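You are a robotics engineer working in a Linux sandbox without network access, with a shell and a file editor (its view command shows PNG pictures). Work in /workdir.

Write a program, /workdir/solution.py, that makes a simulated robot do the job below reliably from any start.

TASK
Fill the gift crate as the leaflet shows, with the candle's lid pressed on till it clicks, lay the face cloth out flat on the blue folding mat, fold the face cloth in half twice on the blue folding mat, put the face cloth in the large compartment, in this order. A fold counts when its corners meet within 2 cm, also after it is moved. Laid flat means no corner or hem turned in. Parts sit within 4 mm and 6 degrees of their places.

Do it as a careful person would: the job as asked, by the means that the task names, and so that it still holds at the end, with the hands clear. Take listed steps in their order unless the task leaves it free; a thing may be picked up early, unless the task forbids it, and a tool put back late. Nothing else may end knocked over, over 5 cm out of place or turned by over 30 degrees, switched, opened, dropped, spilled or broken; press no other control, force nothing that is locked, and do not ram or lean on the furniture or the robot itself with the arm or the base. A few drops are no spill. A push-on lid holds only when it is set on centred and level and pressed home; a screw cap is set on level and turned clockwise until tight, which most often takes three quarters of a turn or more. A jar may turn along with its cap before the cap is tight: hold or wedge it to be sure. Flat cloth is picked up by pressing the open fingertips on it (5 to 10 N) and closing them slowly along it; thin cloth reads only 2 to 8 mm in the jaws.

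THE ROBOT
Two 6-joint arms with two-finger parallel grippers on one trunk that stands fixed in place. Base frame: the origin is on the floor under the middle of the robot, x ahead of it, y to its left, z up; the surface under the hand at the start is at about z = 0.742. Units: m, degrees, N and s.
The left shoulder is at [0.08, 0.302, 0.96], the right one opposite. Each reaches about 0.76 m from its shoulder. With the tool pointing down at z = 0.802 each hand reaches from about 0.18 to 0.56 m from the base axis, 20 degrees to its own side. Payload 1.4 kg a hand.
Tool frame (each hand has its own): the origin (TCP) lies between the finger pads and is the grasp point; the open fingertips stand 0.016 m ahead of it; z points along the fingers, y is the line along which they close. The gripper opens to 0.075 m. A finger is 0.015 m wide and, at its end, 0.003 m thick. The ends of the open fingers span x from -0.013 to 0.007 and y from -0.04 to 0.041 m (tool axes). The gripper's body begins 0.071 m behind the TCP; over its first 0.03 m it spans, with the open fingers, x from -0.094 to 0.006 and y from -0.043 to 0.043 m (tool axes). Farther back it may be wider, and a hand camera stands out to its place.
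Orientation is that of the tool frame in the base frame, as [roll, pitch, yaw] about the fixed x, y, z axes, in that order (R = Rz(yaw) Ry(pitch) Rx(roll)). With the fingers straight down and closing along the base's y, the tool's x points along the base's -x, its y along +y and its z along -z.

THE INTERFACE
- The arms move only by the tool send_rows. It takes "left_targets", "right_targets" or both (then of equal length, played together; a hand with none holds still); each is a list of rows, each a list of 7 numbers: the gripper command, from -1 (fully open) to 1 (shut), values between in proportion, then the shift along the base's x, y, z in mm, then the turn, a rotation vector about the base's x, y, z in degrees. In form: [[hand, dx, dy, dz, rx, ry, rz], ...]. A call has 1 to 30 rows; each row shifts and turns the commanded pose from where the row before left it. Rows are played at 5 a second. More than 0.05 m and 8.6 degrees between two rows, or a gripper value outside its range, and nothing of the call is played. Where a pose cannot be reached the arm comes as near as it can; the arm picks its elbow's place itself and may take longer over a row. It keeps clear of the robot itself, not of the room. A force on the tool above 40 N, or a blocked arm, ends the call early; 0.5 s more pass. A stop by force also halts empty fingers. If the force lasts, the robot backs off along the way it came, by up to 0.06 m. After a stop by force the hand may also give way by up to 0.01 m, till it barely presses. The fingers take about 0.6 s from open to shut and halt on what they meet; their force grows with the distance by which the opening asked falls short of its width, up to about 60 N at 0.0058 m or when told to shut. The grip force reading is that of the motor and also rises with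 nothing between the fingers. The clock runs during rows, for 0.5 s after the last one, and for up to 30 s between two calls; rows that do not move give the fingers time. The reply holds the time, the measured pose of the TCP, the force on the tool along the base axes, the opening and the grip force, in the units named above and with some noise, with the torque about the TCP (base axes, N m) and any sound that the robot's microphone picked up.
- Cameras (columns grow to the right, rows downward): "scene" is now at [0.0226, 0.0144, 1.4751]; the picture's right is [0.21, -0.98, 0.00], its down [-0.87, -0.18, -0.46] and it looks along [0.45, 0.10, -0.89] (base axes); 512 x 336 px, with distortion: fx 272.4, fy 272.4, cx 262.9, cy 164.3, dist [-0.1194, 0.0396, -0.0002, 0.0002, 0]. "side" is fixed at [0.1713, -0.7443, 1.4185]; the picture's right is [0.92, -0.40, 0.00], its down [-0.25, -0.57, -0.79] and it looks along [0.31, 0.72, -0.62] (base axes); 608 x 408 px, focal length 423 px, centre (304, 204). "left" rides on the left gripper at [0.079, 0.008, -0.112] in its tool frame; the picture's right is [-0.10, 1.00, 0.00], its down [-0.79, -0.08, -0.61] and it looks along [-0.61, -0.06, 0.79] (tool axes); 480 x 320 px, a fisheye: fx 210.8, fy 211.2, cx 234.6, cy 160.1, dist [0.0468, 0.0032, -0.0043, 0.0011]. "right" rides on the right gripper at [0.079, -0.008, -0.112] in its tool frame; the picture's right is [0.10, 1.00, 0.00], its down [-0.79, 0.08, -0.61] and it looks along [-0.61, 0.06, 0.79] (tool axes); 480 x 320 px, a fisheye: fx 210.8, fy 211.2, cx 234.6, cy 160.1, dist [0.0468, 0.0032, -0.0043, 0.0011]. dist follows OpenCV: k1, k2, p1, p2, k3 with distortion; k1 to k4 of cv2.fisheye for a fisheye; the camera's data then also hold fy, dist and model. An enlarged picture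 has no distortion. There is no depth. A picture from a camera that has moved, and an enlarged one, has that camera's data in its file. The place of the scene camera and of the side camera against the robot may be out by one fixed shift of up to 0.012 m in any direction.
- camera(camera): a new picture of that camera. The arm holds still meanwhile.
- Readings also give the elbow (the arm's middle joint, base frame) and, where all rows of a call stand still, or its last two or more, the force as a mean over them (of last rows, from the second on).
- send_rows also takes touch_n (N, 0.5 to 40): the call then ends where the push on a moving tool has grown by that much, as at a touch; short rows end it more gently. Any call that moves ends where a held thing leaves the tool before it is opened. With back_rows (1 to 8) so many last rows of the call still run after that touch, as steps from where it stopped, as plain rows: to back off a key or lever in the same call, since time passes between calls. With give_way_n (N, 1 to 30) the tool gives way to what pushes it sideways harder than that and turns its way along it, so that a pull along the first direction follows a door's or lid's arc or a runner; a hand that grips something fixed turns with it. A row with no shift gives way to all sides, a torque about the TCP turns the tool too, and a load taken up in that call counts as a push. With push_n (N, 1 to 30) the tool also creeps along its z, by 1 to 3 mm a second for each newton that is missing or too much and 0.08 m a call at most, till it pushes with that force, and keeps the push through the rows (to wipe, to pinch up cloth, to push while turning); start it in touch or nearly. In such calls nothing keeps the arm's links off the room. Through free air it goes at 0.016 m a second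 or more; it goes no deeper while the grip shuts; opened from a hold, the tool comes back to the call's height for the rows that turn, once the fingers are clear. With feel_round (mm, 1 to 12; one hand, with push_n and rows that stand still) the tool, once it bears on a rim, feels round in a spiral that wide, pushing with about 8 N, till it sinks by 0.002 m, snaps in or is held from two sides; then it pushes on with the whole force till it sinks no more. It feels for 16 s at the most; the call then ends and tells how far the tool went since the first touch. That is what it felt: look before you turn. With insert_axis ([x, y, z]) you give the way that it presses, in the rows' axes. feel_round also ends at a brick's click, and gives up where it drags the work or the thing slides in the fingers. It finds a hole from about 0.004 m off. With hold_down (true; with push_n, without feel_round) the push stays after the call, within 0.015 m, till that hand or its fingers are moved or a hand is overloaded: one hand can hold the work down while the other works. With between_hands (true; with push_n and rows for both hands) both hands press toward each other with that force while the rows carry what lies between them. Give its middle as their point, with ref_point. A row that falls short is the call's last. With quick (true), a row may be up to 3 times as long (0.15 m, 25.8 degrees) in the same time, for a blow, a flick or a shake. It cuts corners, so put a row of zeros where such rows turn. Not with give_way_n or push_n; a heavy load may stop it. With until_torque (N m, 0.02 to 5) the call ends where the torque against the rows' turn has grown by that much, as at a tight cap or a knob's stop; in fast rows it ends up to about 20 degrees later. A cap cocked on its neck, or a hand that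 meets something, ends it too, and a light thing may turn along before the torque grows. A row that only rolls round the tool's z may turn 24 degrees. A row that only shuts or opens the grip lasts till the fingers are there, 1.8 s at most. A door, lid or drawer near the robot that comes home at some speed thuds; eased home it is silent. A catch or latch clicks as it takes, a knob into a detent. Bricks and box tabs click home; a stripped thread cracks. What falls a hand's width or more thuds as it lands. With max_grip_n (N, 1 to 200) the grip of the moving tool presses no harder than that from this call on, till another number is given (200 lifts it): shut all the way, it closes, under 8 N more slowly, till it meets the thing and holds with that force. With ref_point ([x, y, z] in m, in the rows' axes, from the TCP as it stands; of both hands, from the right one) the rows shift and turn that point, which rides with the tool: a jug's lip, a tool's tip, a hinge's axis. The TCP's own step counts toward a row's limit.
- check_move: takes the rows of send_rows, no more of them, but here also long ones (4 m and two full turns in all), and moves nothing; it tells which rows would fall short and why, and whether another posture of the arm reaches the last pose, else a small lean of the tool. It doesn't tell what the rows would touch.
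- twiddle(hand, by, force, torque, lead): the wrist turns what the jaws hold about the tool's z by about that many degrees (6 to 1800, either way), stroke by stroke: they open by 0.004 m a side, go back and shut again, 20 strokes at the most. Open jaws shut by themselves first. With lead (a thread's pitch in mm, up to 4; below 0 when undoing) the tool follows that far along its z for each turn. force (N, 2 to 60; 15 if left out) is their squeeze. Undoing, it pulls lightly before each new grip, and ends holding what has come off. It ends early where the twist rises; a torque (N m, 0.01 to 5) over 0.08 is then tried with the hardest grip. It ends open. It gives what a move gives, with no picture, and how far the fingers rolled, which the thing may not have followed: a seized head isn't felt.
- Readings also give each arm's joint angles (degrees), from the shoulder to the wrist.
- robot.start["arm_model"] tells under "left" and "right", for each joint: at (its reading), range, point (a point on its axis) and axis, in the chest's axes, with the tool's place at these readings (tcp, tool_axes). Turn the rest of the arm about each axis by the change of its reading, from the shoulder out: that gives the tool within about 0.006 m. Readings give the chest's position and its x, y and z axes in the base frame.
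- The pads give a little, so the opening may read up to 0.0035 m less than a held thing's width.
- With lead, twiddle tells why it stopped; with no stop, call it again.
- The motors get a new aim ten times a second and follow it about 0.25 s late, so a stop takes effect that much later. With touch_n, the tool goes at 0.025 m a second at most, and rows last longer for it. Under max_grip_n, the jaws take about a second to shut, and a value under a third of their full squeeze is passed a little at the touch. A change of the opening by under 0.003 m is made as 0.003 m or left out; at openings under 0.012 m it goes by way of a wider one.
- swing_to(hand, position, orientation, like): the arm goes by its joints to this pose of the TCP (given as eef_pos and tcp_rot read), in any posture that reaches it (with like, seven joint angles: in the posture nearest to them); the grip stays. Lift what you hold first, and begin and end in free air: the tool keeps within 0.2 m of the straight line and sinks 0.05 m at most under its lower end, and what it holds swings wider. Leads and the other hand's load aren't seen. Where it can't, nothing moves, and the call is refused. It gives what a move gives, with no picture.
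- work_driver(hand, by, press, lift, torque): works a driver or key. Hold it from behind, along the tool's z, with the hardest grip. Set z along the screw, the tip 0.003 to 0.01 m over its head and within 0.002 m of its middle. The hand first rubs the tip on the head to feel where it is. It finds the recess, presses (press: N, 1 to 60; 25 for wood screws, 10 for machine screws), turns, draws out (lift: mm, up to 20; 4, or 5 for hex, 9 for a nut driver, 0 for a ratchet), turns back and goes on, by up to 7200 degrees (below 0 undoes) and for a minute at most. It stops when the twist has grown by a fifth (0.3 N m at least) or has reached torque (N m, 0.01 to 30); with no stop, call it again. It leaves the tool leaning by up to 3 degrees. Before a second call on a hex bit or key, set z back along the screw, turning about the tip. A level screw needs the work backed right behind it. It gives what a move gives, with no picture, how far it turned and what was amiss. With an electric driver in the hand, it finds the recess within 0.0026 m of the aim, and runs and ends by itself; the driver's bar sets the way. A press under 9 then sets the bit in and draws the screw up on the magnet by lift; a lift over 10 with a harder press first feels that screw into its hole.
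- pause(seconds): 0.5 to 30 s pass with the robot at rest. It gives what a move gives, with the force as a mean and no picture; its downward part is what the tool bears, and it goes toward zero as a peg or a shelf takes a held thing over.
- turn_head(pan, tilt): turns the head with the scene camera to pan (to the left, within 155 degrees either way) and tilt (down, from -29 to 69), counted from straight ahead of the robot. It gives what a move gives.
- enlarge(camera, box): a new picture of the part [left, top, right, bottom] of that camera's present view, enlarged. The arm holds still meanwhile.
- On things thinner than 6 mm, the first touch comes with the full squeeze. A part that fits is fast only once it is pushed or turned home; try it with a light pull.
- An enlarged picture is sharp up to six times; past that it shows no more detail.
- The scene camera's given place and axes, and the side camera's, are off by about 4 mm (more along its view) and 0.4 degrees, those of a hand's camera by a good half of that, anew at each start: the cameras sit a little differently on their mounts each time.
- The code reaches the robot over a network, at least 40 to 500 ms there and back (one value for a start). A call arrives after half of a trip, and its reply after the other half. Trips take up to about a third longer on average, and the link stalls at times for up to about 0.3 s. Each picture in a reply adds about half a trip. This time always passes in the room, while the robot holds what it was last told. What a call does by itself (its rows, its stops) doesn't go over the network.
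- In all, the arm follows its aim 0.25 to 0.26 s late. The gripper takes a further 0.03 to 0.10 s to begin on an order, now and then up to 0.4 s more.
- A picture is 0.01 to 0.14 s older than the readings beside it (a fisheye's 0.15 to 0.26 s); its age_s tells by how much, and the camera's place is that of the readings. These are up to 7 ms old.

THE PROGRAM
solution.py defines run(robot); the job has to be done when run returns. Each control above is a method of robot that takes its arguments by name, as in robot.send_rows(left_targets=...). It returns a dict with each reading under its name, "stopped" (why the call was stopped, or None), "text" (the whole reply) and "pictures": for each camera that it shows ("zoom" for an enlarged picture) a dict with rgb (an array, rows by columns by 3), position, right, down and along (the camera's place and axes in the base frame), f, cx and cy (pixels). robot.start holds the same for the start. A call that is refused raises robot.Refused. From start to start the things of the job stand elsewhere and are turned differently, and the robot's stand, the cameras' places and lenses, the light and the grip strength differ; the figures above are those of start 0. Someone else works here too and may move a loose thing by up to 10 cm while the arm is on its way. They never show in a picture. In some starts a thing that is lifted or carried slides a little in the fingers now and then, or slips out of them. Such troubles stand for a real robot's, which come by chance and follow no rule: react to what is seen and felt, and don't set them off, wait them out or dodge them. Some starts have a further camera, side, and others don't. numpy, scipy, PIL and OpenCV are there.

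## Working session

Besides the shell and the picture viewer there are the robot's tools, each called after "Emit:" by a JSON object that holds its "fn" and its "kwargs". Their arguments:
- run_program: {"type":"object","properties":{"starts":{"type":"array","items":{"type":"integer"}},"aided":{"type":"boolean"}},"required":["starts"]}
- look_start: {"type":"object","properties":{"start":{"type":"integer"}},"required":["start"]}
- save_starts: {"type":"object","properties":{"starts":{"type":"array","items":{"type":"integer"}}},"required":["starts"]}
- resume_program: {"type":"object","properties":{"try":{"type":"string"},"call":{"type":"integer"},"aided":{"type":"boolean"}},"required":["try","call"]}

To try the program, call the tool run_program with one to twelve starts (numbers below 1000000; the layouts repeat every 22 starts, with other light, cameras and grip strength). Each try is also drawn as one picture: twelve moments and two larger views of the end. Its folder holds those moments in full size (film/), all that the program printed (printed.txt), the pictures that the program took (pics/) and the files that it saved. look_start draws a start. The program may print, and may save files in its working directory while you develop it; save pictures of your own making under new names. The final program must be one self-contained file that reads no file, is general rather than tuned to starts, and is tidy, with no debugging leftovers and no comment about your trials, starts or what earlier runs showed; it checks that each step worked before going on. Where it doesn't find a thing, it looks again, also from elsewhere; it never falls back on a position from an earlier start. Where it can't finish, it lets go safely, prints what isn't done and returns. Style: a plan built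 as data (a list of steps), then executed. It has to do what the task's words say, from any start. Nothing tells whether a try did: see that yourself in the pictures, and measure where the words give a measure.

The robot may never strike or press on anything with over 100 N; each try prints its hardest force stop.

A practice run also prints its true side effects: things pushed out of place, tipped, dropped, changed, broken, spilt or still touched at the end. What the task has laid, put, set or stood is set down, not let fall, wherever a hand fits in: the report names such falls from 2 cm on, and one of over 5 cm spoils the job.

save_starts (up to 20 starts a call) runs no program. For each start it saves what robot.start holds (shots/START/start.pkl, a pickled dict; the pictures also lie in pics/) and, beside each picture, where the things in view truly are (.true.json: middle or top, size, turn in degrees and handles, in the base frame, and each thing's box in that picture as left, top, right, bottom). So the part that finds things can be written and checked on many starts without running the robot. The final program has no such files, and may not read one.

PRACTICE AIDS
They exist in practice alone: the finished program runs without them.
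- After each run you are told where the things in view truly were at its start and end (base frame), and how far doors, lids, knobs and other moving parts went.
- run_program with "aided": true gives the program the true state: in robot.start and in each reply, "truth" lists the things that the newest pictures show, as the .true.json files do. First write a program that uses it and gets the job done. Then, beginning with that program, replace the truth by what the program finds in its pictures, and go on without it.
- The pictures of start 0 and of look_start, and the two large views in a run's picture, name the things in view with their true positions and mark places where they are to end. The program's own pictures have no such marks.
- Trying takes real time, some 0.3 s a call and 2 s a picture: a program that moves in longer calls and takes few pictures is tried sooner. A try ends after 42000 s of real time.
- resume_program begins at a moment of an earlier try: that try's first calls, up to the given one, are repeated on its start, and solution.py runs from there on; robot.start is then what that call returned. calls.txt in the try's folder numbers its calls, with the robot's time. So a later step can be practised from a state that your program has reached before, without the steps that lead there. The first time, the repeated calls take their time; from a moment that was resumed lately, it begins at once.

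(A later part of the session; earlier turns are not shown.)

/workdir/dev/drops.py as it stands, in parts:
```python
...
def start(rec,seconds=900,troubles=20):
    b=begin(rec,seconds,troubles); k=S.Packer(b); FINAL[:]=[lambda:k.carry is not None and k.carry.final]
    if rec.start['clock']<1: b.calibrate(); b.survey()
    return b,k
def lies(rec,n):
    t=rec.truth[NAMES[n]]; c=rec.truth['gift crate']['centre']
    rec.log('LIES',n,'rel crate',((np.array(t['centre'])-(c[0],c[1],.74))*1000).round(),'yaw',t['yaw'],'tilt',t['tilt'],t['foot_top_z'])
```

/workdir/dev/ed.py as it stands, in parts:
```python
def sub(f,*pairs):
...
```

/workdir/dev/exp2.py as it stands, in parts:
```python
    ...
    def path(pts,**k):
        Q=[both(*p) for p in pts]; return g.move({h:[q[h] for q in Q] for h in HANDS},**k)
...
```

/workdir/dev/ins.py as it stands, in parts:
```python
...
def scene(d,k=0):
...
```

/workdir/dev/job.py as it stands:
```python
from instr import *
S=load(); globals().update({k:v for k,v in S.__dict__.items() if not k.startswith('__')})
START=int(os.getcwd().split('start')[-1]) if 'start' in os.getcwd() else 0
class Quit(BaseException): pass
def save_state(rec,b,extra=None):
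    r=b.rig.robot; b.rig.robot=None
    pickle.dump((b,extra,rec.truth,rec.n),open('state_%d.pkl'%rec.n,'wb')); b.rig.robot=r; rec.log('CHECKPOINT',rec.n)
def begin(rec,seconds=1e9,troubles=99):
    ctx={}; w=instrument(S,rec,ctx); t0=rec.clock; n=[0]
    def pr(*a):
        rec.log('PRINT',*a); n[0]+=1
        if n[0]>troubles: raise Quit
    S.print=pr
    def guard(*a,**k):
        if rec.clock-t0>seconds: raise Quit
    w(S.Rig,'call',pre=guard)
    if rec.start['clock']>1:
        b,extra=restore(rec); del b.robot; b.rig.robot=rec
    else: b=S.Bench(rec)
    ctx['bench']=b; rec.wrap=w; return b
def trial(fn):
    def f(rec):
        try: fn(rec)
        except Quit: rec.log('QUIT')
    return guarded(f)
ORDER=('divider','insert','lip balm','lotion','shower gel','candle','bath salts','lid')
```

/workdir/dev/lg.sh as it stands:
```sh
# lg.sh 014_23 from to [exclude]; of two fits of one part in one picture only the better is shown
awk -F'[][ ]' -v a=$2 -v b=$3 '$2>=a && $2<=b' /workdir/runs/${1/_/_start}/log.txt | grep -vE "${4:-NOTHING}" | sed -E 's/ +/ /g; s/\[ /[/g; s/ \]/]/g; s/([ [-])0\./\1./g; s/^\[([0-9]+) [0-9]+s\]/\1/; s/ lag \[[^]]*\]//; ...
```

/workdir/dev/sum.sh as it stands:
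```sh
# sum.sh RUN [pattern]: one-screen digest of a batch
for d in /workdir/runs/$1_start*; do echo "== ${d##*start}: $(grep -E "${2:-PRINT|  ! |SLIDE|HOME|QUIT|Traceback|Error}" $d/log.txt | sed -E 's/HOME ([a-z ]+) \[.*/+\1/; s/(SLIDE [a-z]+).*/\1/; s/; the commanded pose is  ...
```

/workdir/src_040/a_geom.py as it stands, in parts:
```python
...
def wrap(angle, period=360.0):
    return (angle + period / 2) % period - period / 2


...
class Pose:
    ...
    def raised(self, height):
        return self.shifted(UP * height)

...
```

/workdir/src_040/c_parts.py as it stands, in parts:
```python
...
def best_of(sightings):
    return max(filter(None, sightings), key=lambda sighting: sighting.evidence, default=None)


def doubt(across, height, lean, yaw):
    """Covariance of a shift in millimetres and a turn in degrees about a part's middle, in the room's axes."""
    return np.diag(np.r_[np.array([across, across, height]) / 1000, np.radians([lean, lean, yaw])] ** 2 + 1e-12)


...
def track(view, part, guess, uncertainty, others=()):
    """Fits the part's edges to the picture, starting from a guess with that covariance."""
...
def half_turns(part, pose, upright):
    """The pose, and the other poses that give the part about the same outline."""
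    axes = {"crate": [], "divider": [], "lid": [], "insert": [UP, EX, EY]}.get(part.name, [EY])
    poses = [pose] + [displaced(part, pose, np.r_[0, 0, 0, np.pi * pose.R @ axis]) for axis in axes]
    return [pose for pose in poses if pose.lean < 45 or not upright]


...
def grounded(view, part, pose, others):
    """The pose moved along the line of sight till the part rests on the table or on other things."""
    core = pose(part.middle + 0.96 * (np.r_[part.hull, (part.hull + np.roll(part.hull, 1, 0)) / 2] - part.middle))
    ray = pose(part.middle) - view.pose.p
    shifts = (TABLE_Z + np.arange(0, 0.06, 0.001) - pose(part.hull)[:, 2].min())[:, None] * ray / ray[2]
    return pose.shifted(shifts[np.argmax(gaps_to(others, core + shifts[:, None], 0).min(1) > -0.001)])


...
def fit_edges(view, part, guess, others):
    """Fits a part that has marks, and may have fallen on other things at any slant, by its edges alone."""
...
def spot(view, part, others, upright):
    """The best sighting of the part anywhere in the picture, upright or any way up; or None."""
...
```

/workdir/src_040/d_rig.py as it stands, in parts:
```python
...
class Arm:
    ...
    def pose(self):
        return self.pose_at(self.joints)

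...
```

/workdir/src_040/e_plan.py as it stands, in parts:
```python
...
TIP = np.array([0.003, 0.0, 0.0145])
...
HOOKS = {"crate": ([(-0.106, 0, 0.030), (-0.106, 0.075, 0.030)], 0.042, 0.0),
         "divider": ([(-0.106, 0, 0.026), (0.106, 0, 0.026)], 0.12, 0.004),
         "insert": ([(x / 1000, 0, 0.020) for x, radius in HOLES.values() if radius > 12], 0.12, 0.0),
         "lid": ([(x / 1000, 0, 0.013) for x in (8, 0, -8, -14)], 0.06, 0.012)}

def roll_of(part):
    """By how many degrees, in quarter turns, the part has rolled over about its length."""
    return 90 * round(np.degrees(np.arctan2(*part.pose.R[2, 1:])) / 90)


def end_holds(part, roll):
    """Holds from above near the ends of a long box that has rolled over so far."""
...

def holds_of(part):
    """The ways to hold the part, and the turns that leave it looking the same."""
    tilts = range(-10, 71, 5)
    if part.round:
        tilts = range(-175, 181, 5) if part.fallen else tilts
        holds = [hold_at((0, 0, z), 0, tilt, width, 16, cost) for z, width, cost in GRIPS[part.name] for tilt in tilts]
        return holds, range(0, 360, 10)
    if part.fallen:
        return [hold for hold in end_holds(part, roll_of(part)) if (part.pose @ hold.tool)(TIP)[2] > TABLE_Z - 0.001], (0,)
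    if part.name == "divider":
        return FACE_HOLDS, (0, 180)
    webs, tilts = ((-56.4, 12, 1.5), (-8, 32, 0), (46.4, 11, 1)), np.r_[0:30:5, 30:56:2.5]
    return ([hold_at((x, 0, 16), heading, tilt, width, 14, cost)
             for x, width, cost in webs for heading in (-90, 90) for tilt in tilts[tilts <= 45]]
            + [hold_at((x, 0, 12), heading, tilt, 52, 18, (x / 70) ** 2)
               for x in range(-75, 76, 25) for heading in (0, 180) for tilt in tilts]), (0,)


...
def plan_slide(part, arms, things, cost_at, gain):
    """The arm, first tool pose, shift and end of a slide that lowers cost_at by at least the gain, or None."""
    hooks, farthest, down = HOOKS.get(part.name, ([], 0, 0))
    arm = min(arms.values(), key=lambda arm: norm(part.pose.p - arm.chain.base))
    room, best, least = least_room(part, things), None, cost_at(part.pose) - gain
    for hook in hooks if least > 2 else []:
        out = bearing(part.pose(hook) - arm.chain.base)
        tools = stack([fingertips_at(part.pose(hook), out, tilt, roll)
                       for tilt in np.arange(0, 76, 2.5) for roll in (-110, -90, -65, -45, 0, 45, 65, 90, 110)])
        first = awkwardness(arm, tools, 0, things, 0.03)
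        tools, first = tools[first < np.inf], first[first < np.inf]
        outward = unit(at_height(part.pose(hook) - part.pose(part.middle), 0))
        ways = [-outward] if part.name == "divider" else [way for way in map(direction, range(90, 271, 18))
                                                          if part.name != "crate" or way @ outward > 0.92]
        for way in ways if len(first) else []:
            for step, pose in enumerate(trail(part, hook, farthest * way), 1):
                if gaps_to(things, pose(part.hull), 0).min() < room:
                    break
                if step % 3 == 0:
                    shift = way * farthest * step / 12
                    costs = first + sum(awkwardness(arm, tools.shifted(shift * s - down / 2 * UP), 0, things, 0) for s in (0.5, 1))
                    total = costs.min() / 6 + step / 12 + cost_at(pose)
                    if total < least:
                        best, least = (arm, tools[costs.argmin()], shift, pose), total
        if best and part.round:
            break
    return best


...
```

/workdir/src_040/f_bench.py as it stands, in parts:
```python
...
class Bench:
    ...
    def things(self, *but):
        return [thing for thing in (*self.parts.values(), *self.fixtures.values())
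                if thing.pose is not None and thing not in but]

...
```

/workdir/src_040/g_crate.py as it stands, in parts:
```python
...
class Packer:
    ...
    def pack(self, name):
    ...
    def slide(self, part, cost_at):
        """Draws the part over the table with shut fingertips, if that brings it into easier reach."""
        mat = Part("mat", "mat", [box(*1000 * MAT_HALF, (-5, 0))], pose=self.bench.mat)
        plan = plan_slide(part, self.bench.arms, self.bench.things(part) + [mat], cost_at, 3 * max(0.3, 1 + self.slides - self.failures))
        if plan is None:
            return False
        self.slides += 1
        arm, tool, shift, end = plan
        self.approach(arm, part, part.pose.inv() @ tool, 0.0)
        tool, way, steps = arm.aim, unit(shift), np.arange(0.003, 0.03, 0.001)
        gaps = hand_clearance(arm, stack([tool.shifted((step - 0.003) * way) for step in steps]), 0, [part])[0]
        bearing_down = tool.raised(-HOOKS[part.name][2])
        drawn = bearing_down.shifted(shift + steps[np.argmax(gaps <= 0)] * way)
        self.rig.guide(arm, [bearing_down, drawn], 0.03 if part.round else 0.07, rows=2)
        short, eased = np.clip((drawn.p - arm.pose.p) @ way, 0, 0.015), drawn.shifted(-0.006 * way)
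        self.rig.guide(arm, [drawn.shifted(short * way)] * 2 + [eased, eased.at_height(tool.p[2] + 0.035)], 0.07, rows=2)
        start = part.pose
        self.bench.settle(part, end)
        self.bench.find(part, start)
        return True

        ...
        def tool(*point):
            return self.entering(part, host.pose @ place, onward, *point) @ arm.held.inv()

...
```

```bash
cd /workdir && cat src/c_parts.py
```

```text
# ---------------------------------------------------------------- the parts

@dataclass
class Solid:
    """A box or an upright cylinder in its part's frame."""
    centre: np.ndarray
    half: np.ndarray
    round: bool

    def distance(self, points):
        off = np.abs(points - self.centre)
        off = np.stack([norm(off[..., :2]), off[..., 2]], -1) - self.half[1:] if self.round else off - self.half
        return norm(np.maximum(off, 0)) + np.minimum(off.max(-1), 0)

    def blocks(self, points, ends):
        """Whether the lines from the points to their ends pass through it."""
        start, step, half = points - self.centre, ends - points + 1e-12, self.half - 0.0004
        enter, leave = np.sort([(-half - start) / step, (half - start) / step], 0)
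        if self.round:
            speed = norm(step[:, :2])
            nearest = -dot(start[:, :2], step[:, :2]) / speed ** 2
            miss = norm(start[:, :2] + nearest[:, None] * step[:, :2])
            within = np.sqrt(np.maximum(half[0] ** 2 - miss ** 2, 0)) / speed
            enter[:, 0], leave[:, 0] = nearest - within, nearest + within
        return np.maximum(enter.max(1), 0) < np.minimum(leave.min(1), 1)

    def rim(self, end, spacing, ease=0.0):
        """Points round its top (end = 1) or bottom (end = -1), each with the edge's direction."""
        if self.round:
            angle = np.linspace(0, 2 * np.pi, int(2 * np.pi * self.half[0] / spacing) + 4, endpoint=False)
            out = np.c_[np.cos(angle), np.sin(angle), 0 * angle]
            return np.c_[self.centre + (out + end * UP) * (self.half - ease), np.cross(UP, out)]
        return np.concatenate([self.line((sign * out + end * UP) * self.half, along, spacing)
                               for out, along in ((EX, EY), (EY, EX)) for sign in (-1, 1)])

    def line(self, middle, along, spacing):
        count = int(2 * (self.half @ along) / spacing) + 6
        shares = (np.arange(count)[:, None] + 0.5) * 2 / count - 1
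        return np.c_[self.centre + middle + shares * along * self.half, np.tile(along, (count, 1))]

    def sides(self, eye, spacing):
        """Points on its upright edges, or on the outline of its round wall as the eye sees it."""
        if self.round:
            toward = at_height(eye - self.centre, 0)
            angle = np.degrees(np.arccos(min(self.half[0] / norm(toward), 1)))
            middles = [direction(bearing(toward) + sign * angle) for sign in (-1, 1)]
        else:
            middles = [a * EX + b * EY for a in (-1, 1) for b in (-1, 1)]
        return np.concatenate([self.line(middle * self.half, UP, spacing) for middle in middles])


def box(x, y, z, is_round=False):
    """A solid from its spans in millimetres; a single number is a half width."""
    low, high = np.transpose([span if np.ndim(span) else (-span, span) for span in (x, y, z)]) / 1000
    return Solid((low + high) / 2, np.abs(high - low) / 2, is_round)


def cylinder(radius, z, x=0.0):
    return box((x - radius, x + radius), radius, z, True)


def rings(radius, *heights):
    """Solids whose top edges are the borders of a label or a cap."""
    return [cylinder(radius, (0, z)) for z in heights]


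@dataclass(eq=False)
class Part:
    """A rigid thing. Its frame stands at the middle of its foot.

    `drawn` are the solids whose edges show in pictures, `rims` those of which only the top edge shows.
    """
    name: str
    colour: str
    solids: list
    drawn: list = None
    rims: list = ()
    holes: list = ()
    pose: Pose = None
    seated_in: "Part" = None

    def __post_init__(self):
        self.drawn = self.drawn or self.solids
        self.round = self.solids[0].round
        self.half = np.max([solid.centre + solid.half for solid in self.solids], 0) * (1, 1, 0.5)
        self.height = 2 * self.half[2]
        self.middle = UP * self.half[2]
        self.hull = np.concatenate([solid.rim(end, 0.008) for solid in self.drawn for end in (-1, 1)])[:, :3]

    @property
    def fallen(self):
        return self.pose.lean > 45

    def distance(self, points):
        local = self.pose.local(points)
        return np.max([np.min([solid.distance(local) for solid in self.solids], 0)]
                      + [-hole.distance(local) for hole in self.holes], 0)

    def resting(self, spot, turn):
        """Its pose when it rests on the spot, turned so."""
        return Pose(spot - at_height(turn @ self.middle, (self.hull @ turn[2]).min()), turn)

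    def shows_yaw(self, pose):
        return not self.round or abs(pose.R[2, 2]) < 0.9

    def blocks(self, pose, points, ends):
        points, ends = pose.local(points), pose.local(ends)
        return np.any([solid.blocks(points, ends) for solid in self.solids], 0)

    def edges(self, pose, eye, others=(), shift=0.0):
        """Points on the edges that the eye sees, and their directions. The other things are taken to be off by the shift."""
        spacing = norm(self.half) / 30
        ease = 0.0003 * self.round
        outline = np.concatenate([solid.rim(end, spacing, ease) for solid in self.drawn for end in (-1, 1)]
                                 + [solid.sides(pose.local(eye), spacing) for solid in self.drawn])
        if self.round:
            points = pose(outline[:, :3])
            outline = outline[~self.blocks(pose, points, 2 * points - eye)]
        edges = np.concatenate([outline] + [solid.rim(1, spacing) for solid in self.rims])
        points = pose(edges[:, :3])
        hidden = self.blocks(pose, points, eye)
        for other in others:
            hidden |= other.blocks(other.pose.shifted(shift), points, eye)
        return points[~hidden], edges[~hidden, 3:] @ pose.R.T


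HOLDER_FLOOR = 0.005
CRATE_FLOOR = 0.006
COMPARTMENT = np.array([-0.034, 0, 0])

# for each item: its hole's place along the insert, and the hole's radius, in millimetres
HOLES = {"shower gel": (-74.2, 14.8), "lotion": (-38.6, 14.8), "lip balm": (-8.0, 9.8),
         "bath salts": (25.6, 17.8), "candle": (69.2, 19.8)}


def make_parts():
    bottle = [cylinder(14, (0, 60)), cylinder(9.3, (68, 82))]
    shoulder = [cylinder(13.9, (50, 64)), cylinder(11.5, (60, 69))]
    candle = [cylinder(19, (0, 36))]
    walls = [solid for s in (-1, 1) for solid in (
        box((s * 131, s * 137), 102, (0, 46)), box(137, (s * 96, s * 102), (0, 46)),
        box((58.5, 62.5), (s * 91, s * 97), (0, 46)), box((69.5, 73.5), (s * 91, s * 97), (0, 46)))]
    return {part.name: part for part in (
        Part("crate", "wood", walls + [box(137, 102, (0, 6))], [box(137, 102, (0, 46))], [box(131, 96, (6, 46))]),
        Part("divider", "white", [box(95, 3, (0, 52))]),
        Part("insert", "cork", [box(94.5, 26, (0, 26))],
             rims=[cylinder(radius, (12, 26), x) for x, radius in HOLES.values()],
             holes=[cylinder(radius, (12, 60), x) for x, radius in HOLES.values()]),
        Part("shower gel", "blue", bottle + shoulder, bottle, rings(14, 21.5, 45.7)),
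        Part("lotion", "green", bottle + shoulder, bottle, rings(14, 21.5, 45.7)),
        Part("lip balm", "orange", [cylinder(9, (0, 68))], rims=rings(9, 19.3, 41.5, 49.5)),
        Part("bath salts", "purple", [cylinder(17, (0, 62))], rims=rings(17, 20.1, 42, 49.8)),
        Part("candle", "gold", candle + [cylinder(17.6, (30, 44))], candle, [cylinder(16.4, (40, 44))]),
        Part("lid", "gold", [cylinder(19.6, (0, 12.7))]))}


# ---------------------------------------------------------------- finding parts in pictures

@dataclass
class Sighting:
    """A fitted pose, the share of the part's visible edge points that bear it out, and how many there are."""
    pose: Pose
    quality: float
    points: int

    @property
    def evidence(self):
        return (self.quality - 0.45) * min(self.points, 260)


def best_of(sightings):
    return max(filter(None, sightings), key=lambda sighting: sighting.evidence, default=None)


def doubt(across, height, lean, yaw):
    """Covariance of a shift in millimetres and a turn in degrees about a part's middle, in the room's axes."""
    return np.diag(np.r_[np.array([across, across, height]) / 1000, np.radians([lean, lean, yaw])] ** 2 + 1e-12)


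def displaced(part, pose, twist):
    middle, turn = pose(part.middle), rotation(twist[3:])
    return Pose(turn @ (pose.p - middle) + middle + twist[:3], turn @ pose.R)


def edge_profiles(view, part, guess, twist, others, spread):
    """Searches across each visible edge of the part.

    Gives how a twist moves the edges, in pixels, and for every offset searched the way to the nearest edge seen.
    """
    pose = displaced(part, guess, twist)
    points, along = part.edges(pose, view.pose.p, others, twist[:3] * bool(part.seated_in))
    pixels = view.project(points)
    keep = view.contains(pixels, 4) & ~view.lookup(view.fingers, pixels)
    points, along, pixels = points[keep], along[keep], pixels[keep]
    if len(points) < 20:
        return None, None
    tangent = unit(view.project(points + 1e-4 * along) - pixels)
    normal = tangent[:, ::-1] * (1, -1)
    per_shift = np.stack([dot(view.project(points + 1e-5 * e) - pixels, normal) / 1e-5 for e in np.eye(3)], 1)
    slope = np.c_[per_shift, np.cross(points - pose(part.middle), per_shift)]
    reach = int(min(3 * norm(slope @ spread).max(), 90)) + 5
    offsets = np.arange(-reach - 1, reach + 2)
    grid = (pixels[:, None] + offsets[:, None] * normal[:, None]).astype(np.float32)
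    right, down = (cv2.remap(image, grid[..., 0], grid[..., 1], cv2.INTER_LINEAR) for image in view.gradients)
    strength, sideways = (norm(right * d[:, :1, None] + down * d[:, 1:, None]) for d in (normal, tangent))
    before, here, after = strength[:, :-2], strength[:, 1:-1], strength[:, 2:]
    peak = ((here > before) & (here >= after) & (here > view.grain) & (here > 2 * sideways[:, 1:-1])
            & (here > 0.45 * ndimage.maximum_filter1d(here, 9)))
    places = offsets[1:-1] + (after - before) / (2 * np.maximum(2 * here - before - after, 1e-9))
    below = np.maximum.accumulate(np.where(peak, places, -1e3), 1) - offsets[1:-1]
    above = np.minimum.accumulate(np.where(peak, places, 1e3)[:, ::-1], 1)[:, ::-1] - offsets[1:-1]
    return slope, np.where(np.abs(below) < np.abs(above), below, above)


def best_twist(slope, gaps, spread):
    """Random search, coarse to fine, for the twist that brings most edges onto edges in the picture."""
    random = np.random.default_rng(0)
    rows = thin_out(np.arange(len(gaps)), 140)
    moves, reach, misses = (slope @ spread)[rows], gaps.shape[1] // 2, np.abs(gaps)
    best = np.zeros((1, 6))
    for size in (1.2, 0.5, 0.25, 0.12, 0.06):
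        tries = np.r_[best, best[random.integers(len(best), size=900)] + size * random.normal(size=(900, 6))]
        at = np.clip(np.rint(tries @ moves.T).astype(int) + reach, 0, 2 * reach)
        tolerance = max(1.5, size * reach / 7)
        cost = np.minimum(misses[rows, at] / tolerance, 1).mean(1) + 0.004 * dot(tries, tries)
        best = tries[np.argsort(cost)[:15]]
    return spread @ best[0]


def track(view, part, guess, uncertainty, others=()):
    """Fits the part's edges to the picture, starting from a guess with that covariance."""
    spread, twist = np.linalg.cholesky(uncertainty), np.zeros(6)
    others = [other for other in others if other is not part and other.pose is not None]
    for share, tolerance in ((1, 0), (0.3, 0), (0, 3.0), (0, 2.0), (0, 1.5), (0, 1.5)):
        slope, gaps = edge_profiles(view, part, guess, twist, others, spread * share)
        if slope is None:
            return Sighting(guess, 0.0, len(part.hull))
        if share:
            twist = twist + best_twist(slope, gaps, spread * share)
            continue
        gap = gaps[:, gaps.shape[1] // 2]
        blur = np.maximum(1, 0.00025 * norm(slope[:, :3]))
        weighted = slope.T * np.maximum(1 - (gap / (1.5 * tolerance * blur)) ** 2, 0) ** 2 / (1.5 * blur) ** 2
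        prior = np.linalg.inv(uncertainty)
        twist = twist + np.linalg.solve(weighted @ slope + prior, weighted @ gap - prior @ twist)
    return Sighting(displaced(part, guess, twist), (np.abs(gap) < 1.3 * blur).sum() / (len(gap) + 10), len(gap))


# colours that may be mistaken for one another
LOOKALIKES = {"cork": ("wood",), "orange": ("wood", "cork"), "gold": ("wood", "cork", "gold"), "white": ("wood", "white")}


def convex_mask(view, pixels):
    mask = np.zeros(view.rgb.shape[:2], np.uint8)
    return (cv2.fillConvexPoly(mask, cv2.convexHull(np.rint(pixels).astype(np.int32)), 1) if len(pixels) else mask) > 0


def resting_poses(part, fallen):
    """The ways in which the part may stand or lie on the table, with its middle over the origin."""
    if fallen:
        return [part.resting(UP * TABLE_Z, about(UP, yaw) @ about(EX, 90)) for yaw in range(0, 360, 12 if part.round else 8)]
    yaws = {"crate": range(-30, 31, 5), "divider": range(-90, 90, 6), "insert": range(-90, 90, 9)}
    return [level(UP * (TABLE_Z + HOLDER_FLOOR * (part.name == "divider")), yaw) for yaw in yaws.get(part.name, [0])]


def half_turns(part, pose, upright):
    """The pose, and the other poses that give the part about the same outline."""
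    axes = {"crate": [], "divider": [], "lid": [], "insert": [UP, EX, EY]}.get(part.name, [EY])
    poses = [pose] + [displaced(part, pose, np.r_[0, 0, 0, np.pi * pose.R @ axis]) for axis in axes]
    return [pose for pose in poses if pose.lean < 45 or not upright]


def patches(view, part, others):
    """The pixels that have the part's colour and don't belong to another thing. The crate's wood shows by its shade of yellow."""
    mask, yellow = view.mask(part.colour) & ~view.mask("table"), view.hsv[..., 0] - 12 * view.hsv[..., 2]
    for other in others:
        if other is not part and other.pose is not None and other.colour in LOOKALIKES.get(part.colour, ()):
            own = (yellow > 26.7) & (yellow < 41) if other.colour == "wood" and part.colour != "white" else True
            mask &= ~(convex_mask(view, view.project(other.pose(other.hull))) & own)
    return mask


def matches(view, part, others, fallen):
    """Poses on the table at which the part's outline fits a patch of its colour, each with a score."""
    mask, bright = patches(view, part, others), view.hsv[..., 2]
    table = convex_mask(view, pixels_of(shrink(view.mask("table") & (bright > np.percentile(bright, 90) / 2), 7)))
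    count, labels, stats, centres = cv2.connectedComponentsWithStats(grow(mask, 5).astype(np.uint8))
    for blob in 1 + np.argsort(-stats[1:, 4])[:12]:
        for rest in resting_poses(part, fallen):
            middle = rest(part.middle)
            spot = view.on_plane(centres[blob], middle[2])
            outline = view.project(rest(part.hull) + spot - middle) - centres[blob]
            outline = cv2.convexHull(np.rint(outline).astype(np.int32))
            area, size = cv2.contourArea(outline), np.abs(outline).max() + 6
            if norm(spot[:2]) > 1.05 or area < 12 or stats[blob, 4] < 0.15 * area:
                break
            inside = cv2.fillConvexPoly(np.zeros((2 * size + 1,) * 2, np.uint8), outline + size, 1) > 0
            ring = grow(inside, 11) & ~inside
            kernel = (inside / inside.sum() - ring / ring.sum()).astype(np.float32)
            left, top, width, height = stats[blob, :4]
            window = np.pad(mask, size)[top:top + height + 2 * size, left:left + width + 2 * size]
            _, score, _, at = cv2.minMaxLoc(cv2.matchTemplate(window.astype(np.float32), kernel, cv2.TM_CCORR))
            spot = view.on_plane(np.add(at, (left, top)), middle[2])
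            if score > 0.2 and view.lookup(table, view.project(at_height(spot, TABLE_Z))):
                yield score, rest.shifted(spot - middle)


def rough_poses(views, part, others, fallen):
    """The three best matches that differ from one another."""
    poses = []
    for _, pose in sorted((match for view in views for match in matches(view, part, others, fallen)), key=lambda match: -match[0]):
        if all(norm(pose(part.middle) - other(part.middle)) > 0.02 or abs(wrap(pose.angle_to(other), 180)) > 20 for other in poses):
            poses.append(pose)
    return poses[:3]


def grounded(view, part, pose, others):
    """The pose moved along the line of sight till the part rests on the table or on other things."""
    core = pose(part.middle + 0.96 * (np.r_[part.hull, (part.hull + np.roll(part.hull, 1, 0)) / 2] - part.middle))
    ray = pose(part.middle) - view.pose.p
    shifts = (TABLE_Z + np.arange(0, 0.06, 0.001) - pose(part.hull)[:, 2].min())[:, None] * ray / ray[2]
    return pose.shifted(shifts[np.argmax(gaps_to(others, core + shifts[:, None], 0).min(1) > -0.001)])


def fit_patch(view, part, guess, others):
    """Fits a plain part, which may have fallen on other things at any slant, to its patch of colour and to its edges."""
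    near = grow(convex_mask(view, view.project(guess(part.hull))), 61)
    pixels = pixels_of(grow(largest_blob(shrink(patches(view, part, []), 3) & near), 5))
    ways = np.array([direction(angle)[:2] for angle in range(0, 360, 10)]).T
    patch, bounds = convex_mask(view, pixels), (pixels @ ways).max(0, initial=-1e3)

    def outlined(pose, leeway):
        def misfit(twist):
            return (view.project(displaced(part, pose, twist)(part.hull)) @ ways).max(0) - bounds
        return displaced(part, pose, solve(misfit, np.sqrt(np.diag(leeway)), spread=4.0))

    def tracked(pose, leeway, credit):
        sighting = track(view, part, pose, leeway, others)
        shape = convex_mask(view, view.project(part.edges(sighting.pose, view.pose.p, others)[0]))
        overlap = (shape & patch).sum() / ((shape | patch).sum() + 1)
        return Sighting(sighting.pose, credit + 0.3 * sighting.quality - 2 * (1 - overlap), 2 * len(part.hull))

    flat = guess.raised(CRATE_FLOOR * any(other.distance(guess(part.middle)) < 0 for other in others))
    sightings = [tracked(pose, doubt(6, 1, 0, 5), 0.7) for pose in (flat, outlined(flat, doubt(10, 0, 0, 10)))]
    for way in map(direction, range(0, 360, 60)):
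        pose = displaced(part, guess, np.r_[0, 0, 0, np.radians(25) * way])
        for leeway in (doubt(10, 5, 10, 10), doubt(3, 0.5, 5, 5)):
            pose = grounded(view, part, outlined(pose, leeway), others)
        sightings.append(tracked(pose, doubt(2, 1, 3, 2), 0.63))
    return best_of(sightings)


def fit_edges(view, part, guess, others):
    """Fits a part that has marks, and may have fallen on other things at any slant, by its edges alone."""
    ray = guess(part.middle) - view.pose.p
    poses = [displaced(part, pose, np.r_[rise * ray / ray[2], np.radians(slant) * direction(way)]) for pose in half_turns(part, guess, False)
             for rise, slant, way in [(0.003, 0, 0), (0.04, 0, 0)] + [(0.025, 18, guess.yaw + way) for way in range(0, 360, 90)]]
    for leeway, kept in ((doubt(8, 4, 10, 6), 8), (doubt(4, 3, 6, 3), 4), (doubt(2, 1, 3, 2), 1)):
        sightings = sorted((track(view, part, pose, leeway, others) for pose in poses), key=lambda sighting: -sighting.evidence)[:kept]
        poses = [grounded(view, part, sighting.pose, others) for sighting in sightings]
    return sightings[0]


def spot(view, part, others, upright):
    """The best sighting of the part anywhere in the picture, upright or any way up; or None."""
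    poses = rough_poses([view], part, others, False) + ([] if upright else rough_poses([view], part, others, True))
    sightings = [track(view, part, pose, doubt(6, 1, 0, 5 * part.shows_yaw(pose)), others)
                 for rough in poses for pose in half_turns(part, rough, upright)]
    sightings = [sighting for sighting in sightings if view.contains(view.project(sighting.pose(part.hull))).mean() > 0.85]
    for twin in (other for other in others if other.colour == part.colour and other is not part):
        sightings = [sighting for sighting in sightings if np.median(twin.distance(sighting.pose(part.hull))) > 0.015]
    return best_of(sightings)
```

```bash
cd /workdir && bash dev/lg.sh 040_510 44 82 | grep -v ' divider q ' | cut -c1-200 | head -50;  bash dev/lg.sh 040_510 44 47 | grep ' divider q ' | tail -12; cat dev/ins.py; cat dev/show.py; ls runs/040_start510/*.pkl | head -20
```

```text
44 patch q .80 err [-2.6 2.7 3.4] yaw -.2 lean 67.1/113
44 LIES divider rel crate [19 -200 13] yaw 20.0 tilt 113 [.74, .765]
44 CHECKPOINT 44
44 STAND_UP
44 PICK divider right hd 20 tilt 20 -> hd -20 tilt 20 tip [-64.8 -8 26] w .052 final False
45 travel r [.503 -.356 .801] m 28.1 o .072
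47 r z .7531 off [-4.1 3.2 13.1] [1.4 .8 -.3] F [-3 -2 24] o .0713
47 PRINT divider: the hand did not get to the divider
47 CHECKPOINT 47
47 FREE_HANDS
49 FIND crate
51 crate q .89 [  -.1] .0° err [.6 .1 -1.1] yaw .0 lean .0/0
51 FIND divider
52 LIES divider rel crate [19 -200 13] yaw 20.0 tilt 113 [.74, .765]
52 CHECKPOINT 52
52 STAND_UP
52 PICK divider right hd 20 tilt 19 -> hd -20 tilt 20 tip [-64.8 -8 26] w .052 final False
53 travel r [.507 -.359 .795] m 27.1 o .072
55 r z .7527 off [-3.7 2.3 13.4] [1.8 1.1 -.4] F [-3 -5 25] o .0713
55 PRINT divider: the hand did not get to the divider
55 CHECKPOINT 55
55 FREE_HANDS
57 FIND crate
59 crate q .88 [ - -] .0° err [.7 .1 -1.1] yaw .0 lean .0/0
59 FIND divider
60 LIES divider rel crate [19 -200 13] yaw 20.0 tilt 113 [.74, .765]
60 CHECKPOINT 60
60 STAND_UP
60 PICK divider right hd 20 tilt 19 -> hd -20 tilt 20 tip [-64.8 -8 26] w .052 final False
61 travel r [.507 -.359 .795] m 27.3 o .072
63 r z .7531 off [-3.8 1.4 13.2] [1.2 1 -.4] F [-4 -3 24] o .0713
63 PRINT divider: the hand did not get to the divider
63 CHECKPOINT 63
63 FREE_HANDS
65 FIND crate
67 crate q .88 [-  ] .0° err [.6 .1 -1.1] yaw .0 lean .0/0
67 FIND divider
76 patch q .57 err [-43.4 34.9 67.9] yaw 32.1 lean 40.1/113
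77 patch q .78 err [-2.7 2.8 3.7] yaw -.3 lean 67.0/113
77 LIES divider rel crate [19 -200 13] yaw 20.0 tilt 113 [.74, .765]
77 CHECKPOINT 77
77 STAND_UP
77 PICK divider right hd 20 tilt 19 -> hd -20 tilt 20 tip [-49.8 -1 26] w .052 final False
78 travel r [.49 -.364 .801] m 31.0 o .072
80 r z .7597 off [-4.5 1.7 7.5] [.9 .8 -] F [-3  17] o .0715
80 PRINT divider: the hand did not get to the divider
80 CHECKPOINT 80
80 FREE_HANDS
82 FIND crate
46 divider q .87 [1.5 -3.2 -5.8] .7° err [-1.1 -.5 -2.4] yaw .3 lean 67.6/113
"""offline: the first tiles after a drop"""
from job import *
from show import sheet
from askew import err,draw
def scene(d,k=0):
    d='/workdir/runs/'+d.replace('_','_start'); C=calls(d); L=open(d+'/log.txt').read().split('\n')
    n=[int(l[1:].split()[0]) for l in L if 'DROP' in l][k]
    b=pickle.load(open(d+'/state_%d.pkl'%n,'rb'))[0]; V=[]; truth={}
    for c in C:
        if c[2].get('n',0)>n and c[2]['pictures'] and len(V)<12 and c[1]['camera']=='scene':
            r=unpack(c[2]); p=r['pictures']; V.append(b.rig.place_camera('scene',View(p.get('zoom',p.get('scene')),b.rig.gains['scene'])))
            truth.update({t['name']:t for t in r.get('truth',[])})
    truth['blue folding mat']=[x for x in C[0][2]['truth'] if x['name']=='blue folding mat'][0]
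    for a in b.arms.values(): a.load=None
    cr=b.parts['crate']; b.settle(cr,track(V[0],cr,cr.pose,doubt(3,1,0,2),[]).pose)
    return b,truth,V[1:]
if __name__=='__main__':
    ims=[]
    for d in sys.argv[1:]:
        b,truth,V=scene(d); m=lambda v,lo,hi:(v.hsv[...,0]>lo)&(v.hsv[...,0]<hi)&(v.hsv[...,1]>.36)
        v=max(V[:4],key=lambda v:m(v,24,34).sum()); im=(np.clip(v.rgb,0,1)*255).astype(np.uint8)
        im[m(v,16,24)]=(0,0,255); im[m(v,24,33)]=(255,0,0); im[m(v,33,35)]=(255,255,0); im[m(v,35,37)]=(0,255,255); ims.append((d,im)); print(d,len(V),truth.get('cork insert'))
    sheet(ims,'/workdir/view/a.png',4,420,400)
# show.py rundir out cols scale calls(e.g. 5-20,33)
import sys; sys.path.insert(0,'/workdir/dev')
from rig import *
def sheet(ims,out,cols,w=512,h=340):
    M=np.zeros((h*((len(ims)+cols-1)//cols),w*cols,3),np.uint8)
    for k,(n,im) in enumerate(ims):
        s=min(w/im.shape[1],h/im.shape[0]); im=cv2.resize(im,(int(im.shape[1]*s),int(im.shape[0]*s)),interpolation=cv2.INTER_AREA if s<1 else cv2.INTER_CUBIC)
        cv2.putText(im,str(n),(3,14),0,.5,(255,255,255),3);cv2.putText(im,str(n),(3,14),0,.5,(255,0,0),1)
        M[k//cols*h:k//cols*h+im.shape[0],k%cols*w:k%cols*w+im.shape[1]]=im
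    cv2.imwrite(out,M[...,::-1])
if __name__=='__main__':
    cols=int(sys.argv[1]); sc=float(sys.argv[2]); ims=[]
    for a in sys.argv[3:]:
        d,sel=(a+':1-9999').split(':')[:2]; C=calls('/workdir/runs/'+d.replace('_','_start'))
        for part in sel.split(','):
            x=[int(v) for v in part.split('-')]
            for j,c in enumerate(C):
                i=c[2].get('n',j)
                if x[0]<=i<=x[-1]:
                    for k,p in unpack(c[2])['pictures'].items(): ims.append((f'{d} #{i}',p['rgb']))
    sheet(ims,'/workdir/view/a.png',cols,int(512*sc),int(340*sc)); print(len(ims))
runs/040_start510/calls.pkl
runs/040_start510/state_111.pkl
runs/040_start510/state_114.pkl
runs/040_start510/state_128.pkl
runs/040_start510/state_131.pkl
runs/040_start510/state_145.pkl
runs/040_start510/state_23.pkl
runs/040_start510/state_29.pkl
runs/040_start510/state_44.pkl
runs/040_start510/state_47.pkl
runs/040_start510/state_52.pkl
runs/040_start510/state_55.pkl
runs/040_start510/state_60.pkl
runs/040_start510/state_63.pkl
runs/040_start510/state_77.pkl
runs/040_start510/state_80.pkl
runs/040_start510/state_94.pkl
runs/040_start510/state_97.pkl
runs/040_start510/tracks.pkl
```

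```bash
cd /workdir && python3 dev/show.py 2 1.3 040_510:44,46 040_526:65,67
```

```text
4
```

View /workdir/view/a.png

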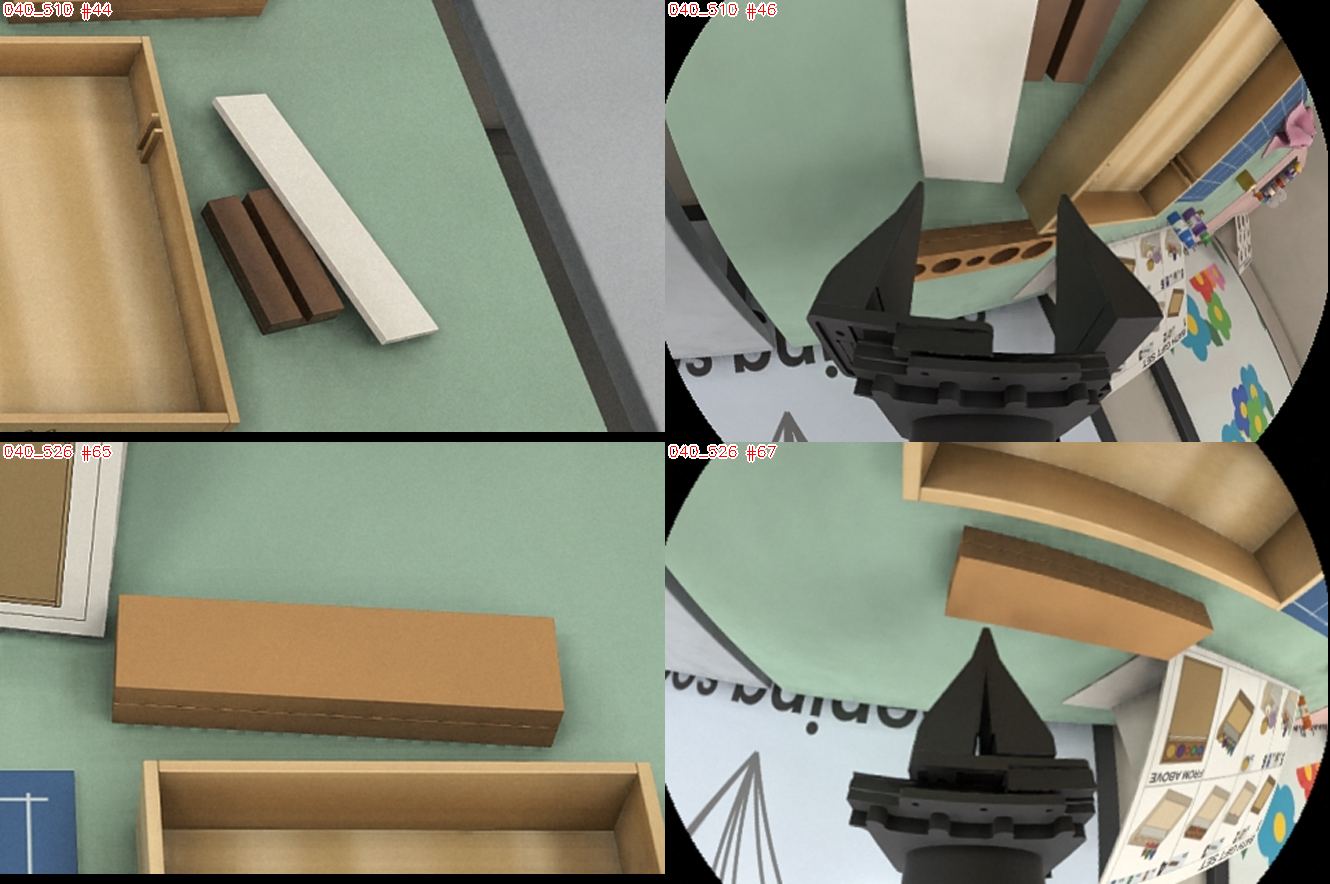

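```bash
cd /workdir && cat > /tmp/e.py <<'E'
import sys; sys.path.insert(0,'dev')
from ed import sub
sub('src/e_plan.py',
'''         "divider": ([(-0.106, 0, 0.026), (0.106, 0, 0.026)], 0.12, 0.004),
''','',
'''def roll_of(part):''','''def hooks_of(part):
    """A fallen divider or insert is pushed by one of its ends."""
    if part.fallen and not part.round:
        return [part.middle + side * 0.106 * EX for side in (-1, 1)], 0.12, 0.004
    return HOOKS.get(part.name, ([], 0, 0))


def roll_of(part):''',
'''def holds_of(part):''','''def lowest_tip(tool, width):
    return tool(TIP)[2] - abs(tool.R[2, 1]) * width / 2


def holds_of(part):''',
'''        return [hold for hold in end_holds(part, roll_of(part)) if (part.pose @ hold.tool)(TIP)[2] > TABLE_Z - 0.001], (0,)''',
'''        holds = end_holds(part, roll_of(part))
        return [hold for hold in holds if lowest_tip(part.pose @ hold.tool, hold.width + hold.spare) > TABLE_Z - 0.003], (0,)''',
'''    hooks, farthest, down = HOOKS.get(part.name, ([], 0, 0))
''','''    hooks, farthest, down = hooks_of(part)
''',
'''        ways = [-outward] if part.name == "divider" else [way for way in map(direction, range(90, 271, 18))
                                                          if part.name != "crate" or way @ outward > 0.92]''',
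'''        ways = [-outward] if part.fallen else [way for way in map(direction, range(90, 271, 18))
                                               if part.name != "crate" or way @ outward > 0.92]''')
sub('src/g_crate.py','tool.raised(-HOOKS[part.name][2])','tool.raised(-hooks_of(part)[2])')
sub('src/c_parts.py',
'''    for leeway, kept in ((doubt(8, 4, 10, 6), 8), (doubt(4, 3, 6, 3), 4), (doubt(2, 1, 3, 2), 1)):
        sightings = sorted((track(view, part, pose, leeway, others) for pose in poses), key=lambda sighting: -sighting.evidence)[:kept]
        poses = [grounded(view, part, sighting.pose, others) for sighting in sightings]
    return sightings[0]
''','''    for leeway, kept in ((doubt(8, 4, 10, 6), 8), (doubt(4, 3, 6, 3), 4), (doubt(2, 1, 3, 2), 1)):
        sightings = sorted((track(view, part, pose, leeway, others) for pose in poses), key=lambda sighting: -sighting.evidence)[:kept]
        poses = [grounded(view, part, sighting.pose, others) for sighting in sightings]
    # the outline is the same any way up: the marks decide
    twins = [track(view, part, pose, doubt(1, 1, 1, 1), others) for pose in half_turns(part, sightings[0].pose, False)]
    return max(twins, key=lambda twin: (twin.quality - 0.75 * sightings[0].quality) * twin.points)
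''')
E
python3 /tmp/e.py; cat > dev/t.py <<'E'
from ins import *
import time
for d in ['040_519','040_526','040_515','040_521','040_523','040_524','040_528','040_508','040_512','039_497','039_498','039_501','039_504','039_506']:
    b,truth,V=scene(d); p=b.parts['insert']; others=b.things(p)
    tiles=[v for v in V if v.rgb.shape[0]>0][:8]
    rough=[spot(v,p,others,upright=False) for v in tiles]; best=None
    for v,r in zip(tiles,rough):
        if r and r.quality>.35:
            s=fit_edges(v,p,r.pose,others); best=best_of([best,s])
    t=truth.get('cork insert'); print(d,'q %.2f n %d lean %.0f yaw %.0f'%(best.quality,best.points,best.pose.lean,best.pose.yaw),(best.pose(p.middle)*1000).round(),t and (t['centre'],t['yaw'],t['tilt']))
E
timeout 560 python3 dev/t.py
```

```text
040_519 q 0.89 n 425 lean 19 yaw -163 [ 681. -351.  783.] ([0.676, -0.355, 0.783], -163.0, 18)
040_526 q 0.94 n 283 lean 179 yaw 86 [ 639. -160.  751.] None
040_515 q 0.94 n 303 lean 13 yaw -93 [ 574. -283.  778.] ([0.58, -0.285, 0.779], -92.0, 13)
040_521 q 0.94 n 349 lean 0 yaw -86 [ 627. -260.  750.] ([0.532, -0.233, 0.759], -91.0, 0)
040_523 q 0.89 n 424 lean 1 yaw -94 [ 627. -168.  752.] ([0.674, -0.143, 0.753], -93.0, 0)
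040_524 q 0.91 n 439 lean 0 yaw -87 [ 623. -220.  751.] ([0.534, -0.232, 0.759], -91.0, 0)
040_528 q 0.91 n 456 lean 0 yaw -92 [ 584. -232.  751.] ([0.485, -0.235, 0.759], -90.0, 0)
040_508 q 0.96 n 353 lean 0 yaw -7 [402. -21. 753.] ([0.583, -0.233, 0.759], -90.0, 0)
040_512 q 0.91 n 448 lean 0 yaw -132 [517. -47. 753.] ([0.521, -0.037, 0.755], -132.0, 0)
039_497 q 0.95 n 435 lean 17 yaw 176 [ 690. -354.  779.] ([0.686, -0.36, 0.781], 176.0, 17)
039_498 q 0.91 n 445 lean 16 yaw -66 [ 490. -155.  778.] ([0.495, -0.149, 0.779], -65.0, 15)
039_501 q 0.90 n 311 lean 13 yaw -93 [ 528. -178.  778.] ([0.53, -0.183, 0.779], -93.0, 12)
039_504 q 0.88 n 348 lean 33 yaw -89 [ 534. -190.  786.] ([0.53, -0.18, 0.79], -89.0, 33)
039_506 q 0.92 n 292 lean 180 yaw -86 [ 596. -245.  751.] None
```

```bash
cd /workdir && cat > dev/x.py <<'E'
from drops import *
@trial
def run(rec):
    b,k=start(rec,400,5)
    rec.wrap(S.Packer,'advance',pre=lambda k,p:(lies(rec,p.name),save_state(rec,b)))
    k.pack('divider' if START==510 else 'insert')
E
sed -i 's/^grep/grep/' dev/lg.sh; cat dev/lg.sh; grep -n "def restore" -A12 dev/instr.py
```

```text
# lg.sh 014_23 from to [exclude]; of two fits of one part in one picture only the better is shown
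awk -F'[][ ]' -v a=$2 -v b=$3 '$2>=a && $2<=b' /workdir/runs/${1/_/_start}/log.txt | grep -vE "${4:-NOTHING}" | sed -E 's/ +/ /g; s/\[ /[/g; s/ \]/]/g; s/([ [-])0\./\1./g; s/^\[([0-9]+) [0-9]+s\]/\1/; s/ lag \[[^]]*\]//; s/\.([] ])/\1/g; s/track //; s/moved //; s/guide //' | cut -c1-130
```

Emit:
{"fn": "resume_program", "kwargs": {"try": "040_start526", "call": 65, "aided": true}}

```text
start 526: the program ran to its end; ended at 124 s after 15 calls; force stops 0; side effects: none; picture: runs/041_start526/film.png
truly, at the start (base frame, m): crate divider middle [0.392, -0.374, 0.771], turned -21.0 degrees; cork insert middle [0.617, -0.142, 0.753], turned -93.0 degrees; shower gel bottle middle [0.521, 0.357, 0.781], turned -173.0 degrees; lotion bottle middle [0.573, 0.482, 0.781], turned 116.0 degrees; lip balm stick middle [0.754, 0.431, 0.774], turned 150.0 degrees; bath salts jar middle [0.48, 0.448, 0.771], turned 104.0 degrees; travel candle middle [0.619, 0.313, 0.762], turned 176.0 degrees; candle lid middle [0.606, 0.416, 0.746], turned -136.0 degrees; face cloth middle [0.343, 0.455, 0.762], its own corners [[0.386, 0.506, 0.743], [0.294, 0.478, 0.743], [0.286, 0.324, 0.743], [0.449, 0.489, 0.744]], 33% lying open; blue folding mat top [0.43, 0.115, 0.742], turned -90.0 degrees; large compartment top [0.395, -0.18, 0.745], turned -90.0 degrees; gift crate middle [0.43, -0.18, 0.763], turned -90.0 degrees; divider holder middle [0.392, -0.374, 0.748], turned -21.0 degrees
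truly, at the end (base frame, m):
```

Emit:
{"fn": "resume_program", "kwargs": {"try": "040_start510", "call": 44, "aided": true}}

```text
start 510: the program ran to its end; ended at 169 s after 64 calls; force stops 0; side effects: none; picture: runs/042_start510/film.png
truly, at the start (base frame, m): crate divider middle [0.415, -0.34, 0.771], turned 13.0 degrees; cork insert middle [0.642, -0.291, 0.753], turned 92.0 degrees; shower gel bottle middle [0.642, 0.187, 0.781], turned -109.0 degrees; lotion bottle middle [0.687, 0.447, 0.781], turned 56.0 degrees; lip balm stick middle [0.506, 0.582, 0.774], turned 130.0 degrees; bath salts jar middle [0.635, 0.273, 0.771], turned 27.0 degrees; travel candle middle [0.491, 0.372, 0.762], turned 54.0 degrees; candle lid middle [0.652, 0.387, 0.746], turned 9.0 degrees; face cloth middle [0.321, 0.353, 0.763], its own corners [[0.355, 0.423, 0.743], [0.277, 0.366, 0.743], [0.286, 0.217, 0.745], [0.427, 0.383, 0.745]], 32% lying open; blue folding mat top [0.43, 0.115, 0.742], turned -90.0 degrees; large compartment top [0.395, -0.18, 0.745], turned -90.0 degrees; gift crate middle [0.43, -0.18, 0.763], turned -90.0 degrees; divider holder middle [0.415, -0.34, 0.748], turned 13.0 degrees
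truly, at the end (base frame, m): crate divider middle [0.495, -0.181, 0.772], turned -90.0 degrees; cork insert middle [0.642, -0.291, 0.753], turned 92.0 degrees; shower gel bottle middle [0.642, 0.187, 0.781], turned -109.0 degrees; lotion bottle middle [0.687, 0.447, 0.781], turned 56.0 degrees; lip balm stick middle [0.506, 0.582, 0.774], turned 130.0 degrees; bath salts jar middle [0.635, 0.273, 0.771], turned 27.0 degrees; travel candle middle [0.491, 0.372, 0.762], turned 54.0 degrees; candle lid middle [0.652, 0.387, 0.746], turned 9.0 degrees; face cloth middle [0.321, 0.353, 0.763], its own corners [[0.355, 0.423, 0.743], [0.277, 0.366, 0.743], [0.286, 0.217, 0.745], [0.427, 0.383, 0.745]], 32% lying open; blue folding mat top [0.43, 0.115, 0.742], turned -90.0 degrees; large compartment top [0.395, -0.181, 0.745], turned -90.0 degrees; divider holder middle [0.415, -0.341, 0.748], turned 13.0 degrees; gift crate middle [0.43, -0.181, 0.763], turned -90.0 degrees
```

```bash
cd /workdir; bash dev/lg.sh 041_526 0 999 ' (insert|crate) q |spot' | head -40; bash dev/sum.sh 042
```

```text
65 restored (0.0, '/workdir/runs/040_start526/state_65.pkl')
65 PACK insert
65 LIES insert rel crate [191 39 13] yaw -93.0 tilt 0 [.74, .766]
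65 CHECKPOINT 65
65 STAND_UP
65 PRINT insert: there is no way to take the insert as it lies
65 FREE_HANDS
66 FIND crate
67 FIND insert
68 LIES insert rel crate [191 39 13] yaw -93.0 tilt 0 [.74, .766]
68 CHECKPOINT 68
68 STAND_UP
68 PRINT insert: there is no way to take the insert as it lies
68 FREE_HANDS
69 FIND crate
70 FIND insert
71 LIES insert rel crate [191 39 13] yaw -93.0 tilt 0 [.74, .766]
71 CHECKPOINT 71
71 STAND_UP
71 PRINT insert: there is no way to take the insert as it lies
71 FREE_HANDS
72 FIND crate
73 FIND insert
74 LIES insert rel crate [191 39 13] yaw -93.0 tilt 0 [.74, .766]
74 CHECKPOINT 74
74 STAND_UP
74 PRINT insert: there is no way to take the insert as it lies
74 FREE_HANDS
75 FIND crate
76 FIND insert
77 LIES insert rel crate [191 39 13] yaw -93.0 tilt 0 [.74, .766]
77 CHECKPOINT 77
77 STAND_UP
77 PRINT insert: there is no way to take the insert as it lies
77 FREE_HANDS
78 FIND crate
79 FIND insert
80 LIES insert rel crate [191 39 13] yaw -93.0 tilt 0 [.74, .766]
80 CHECKPOINT 80
80 STAND_UP
== 510: [47 68s] PRINT divider: the hand did not get to the divider [55 82s] PRINT divider: the hand did not get to the divider [108 168s] +divider 
```

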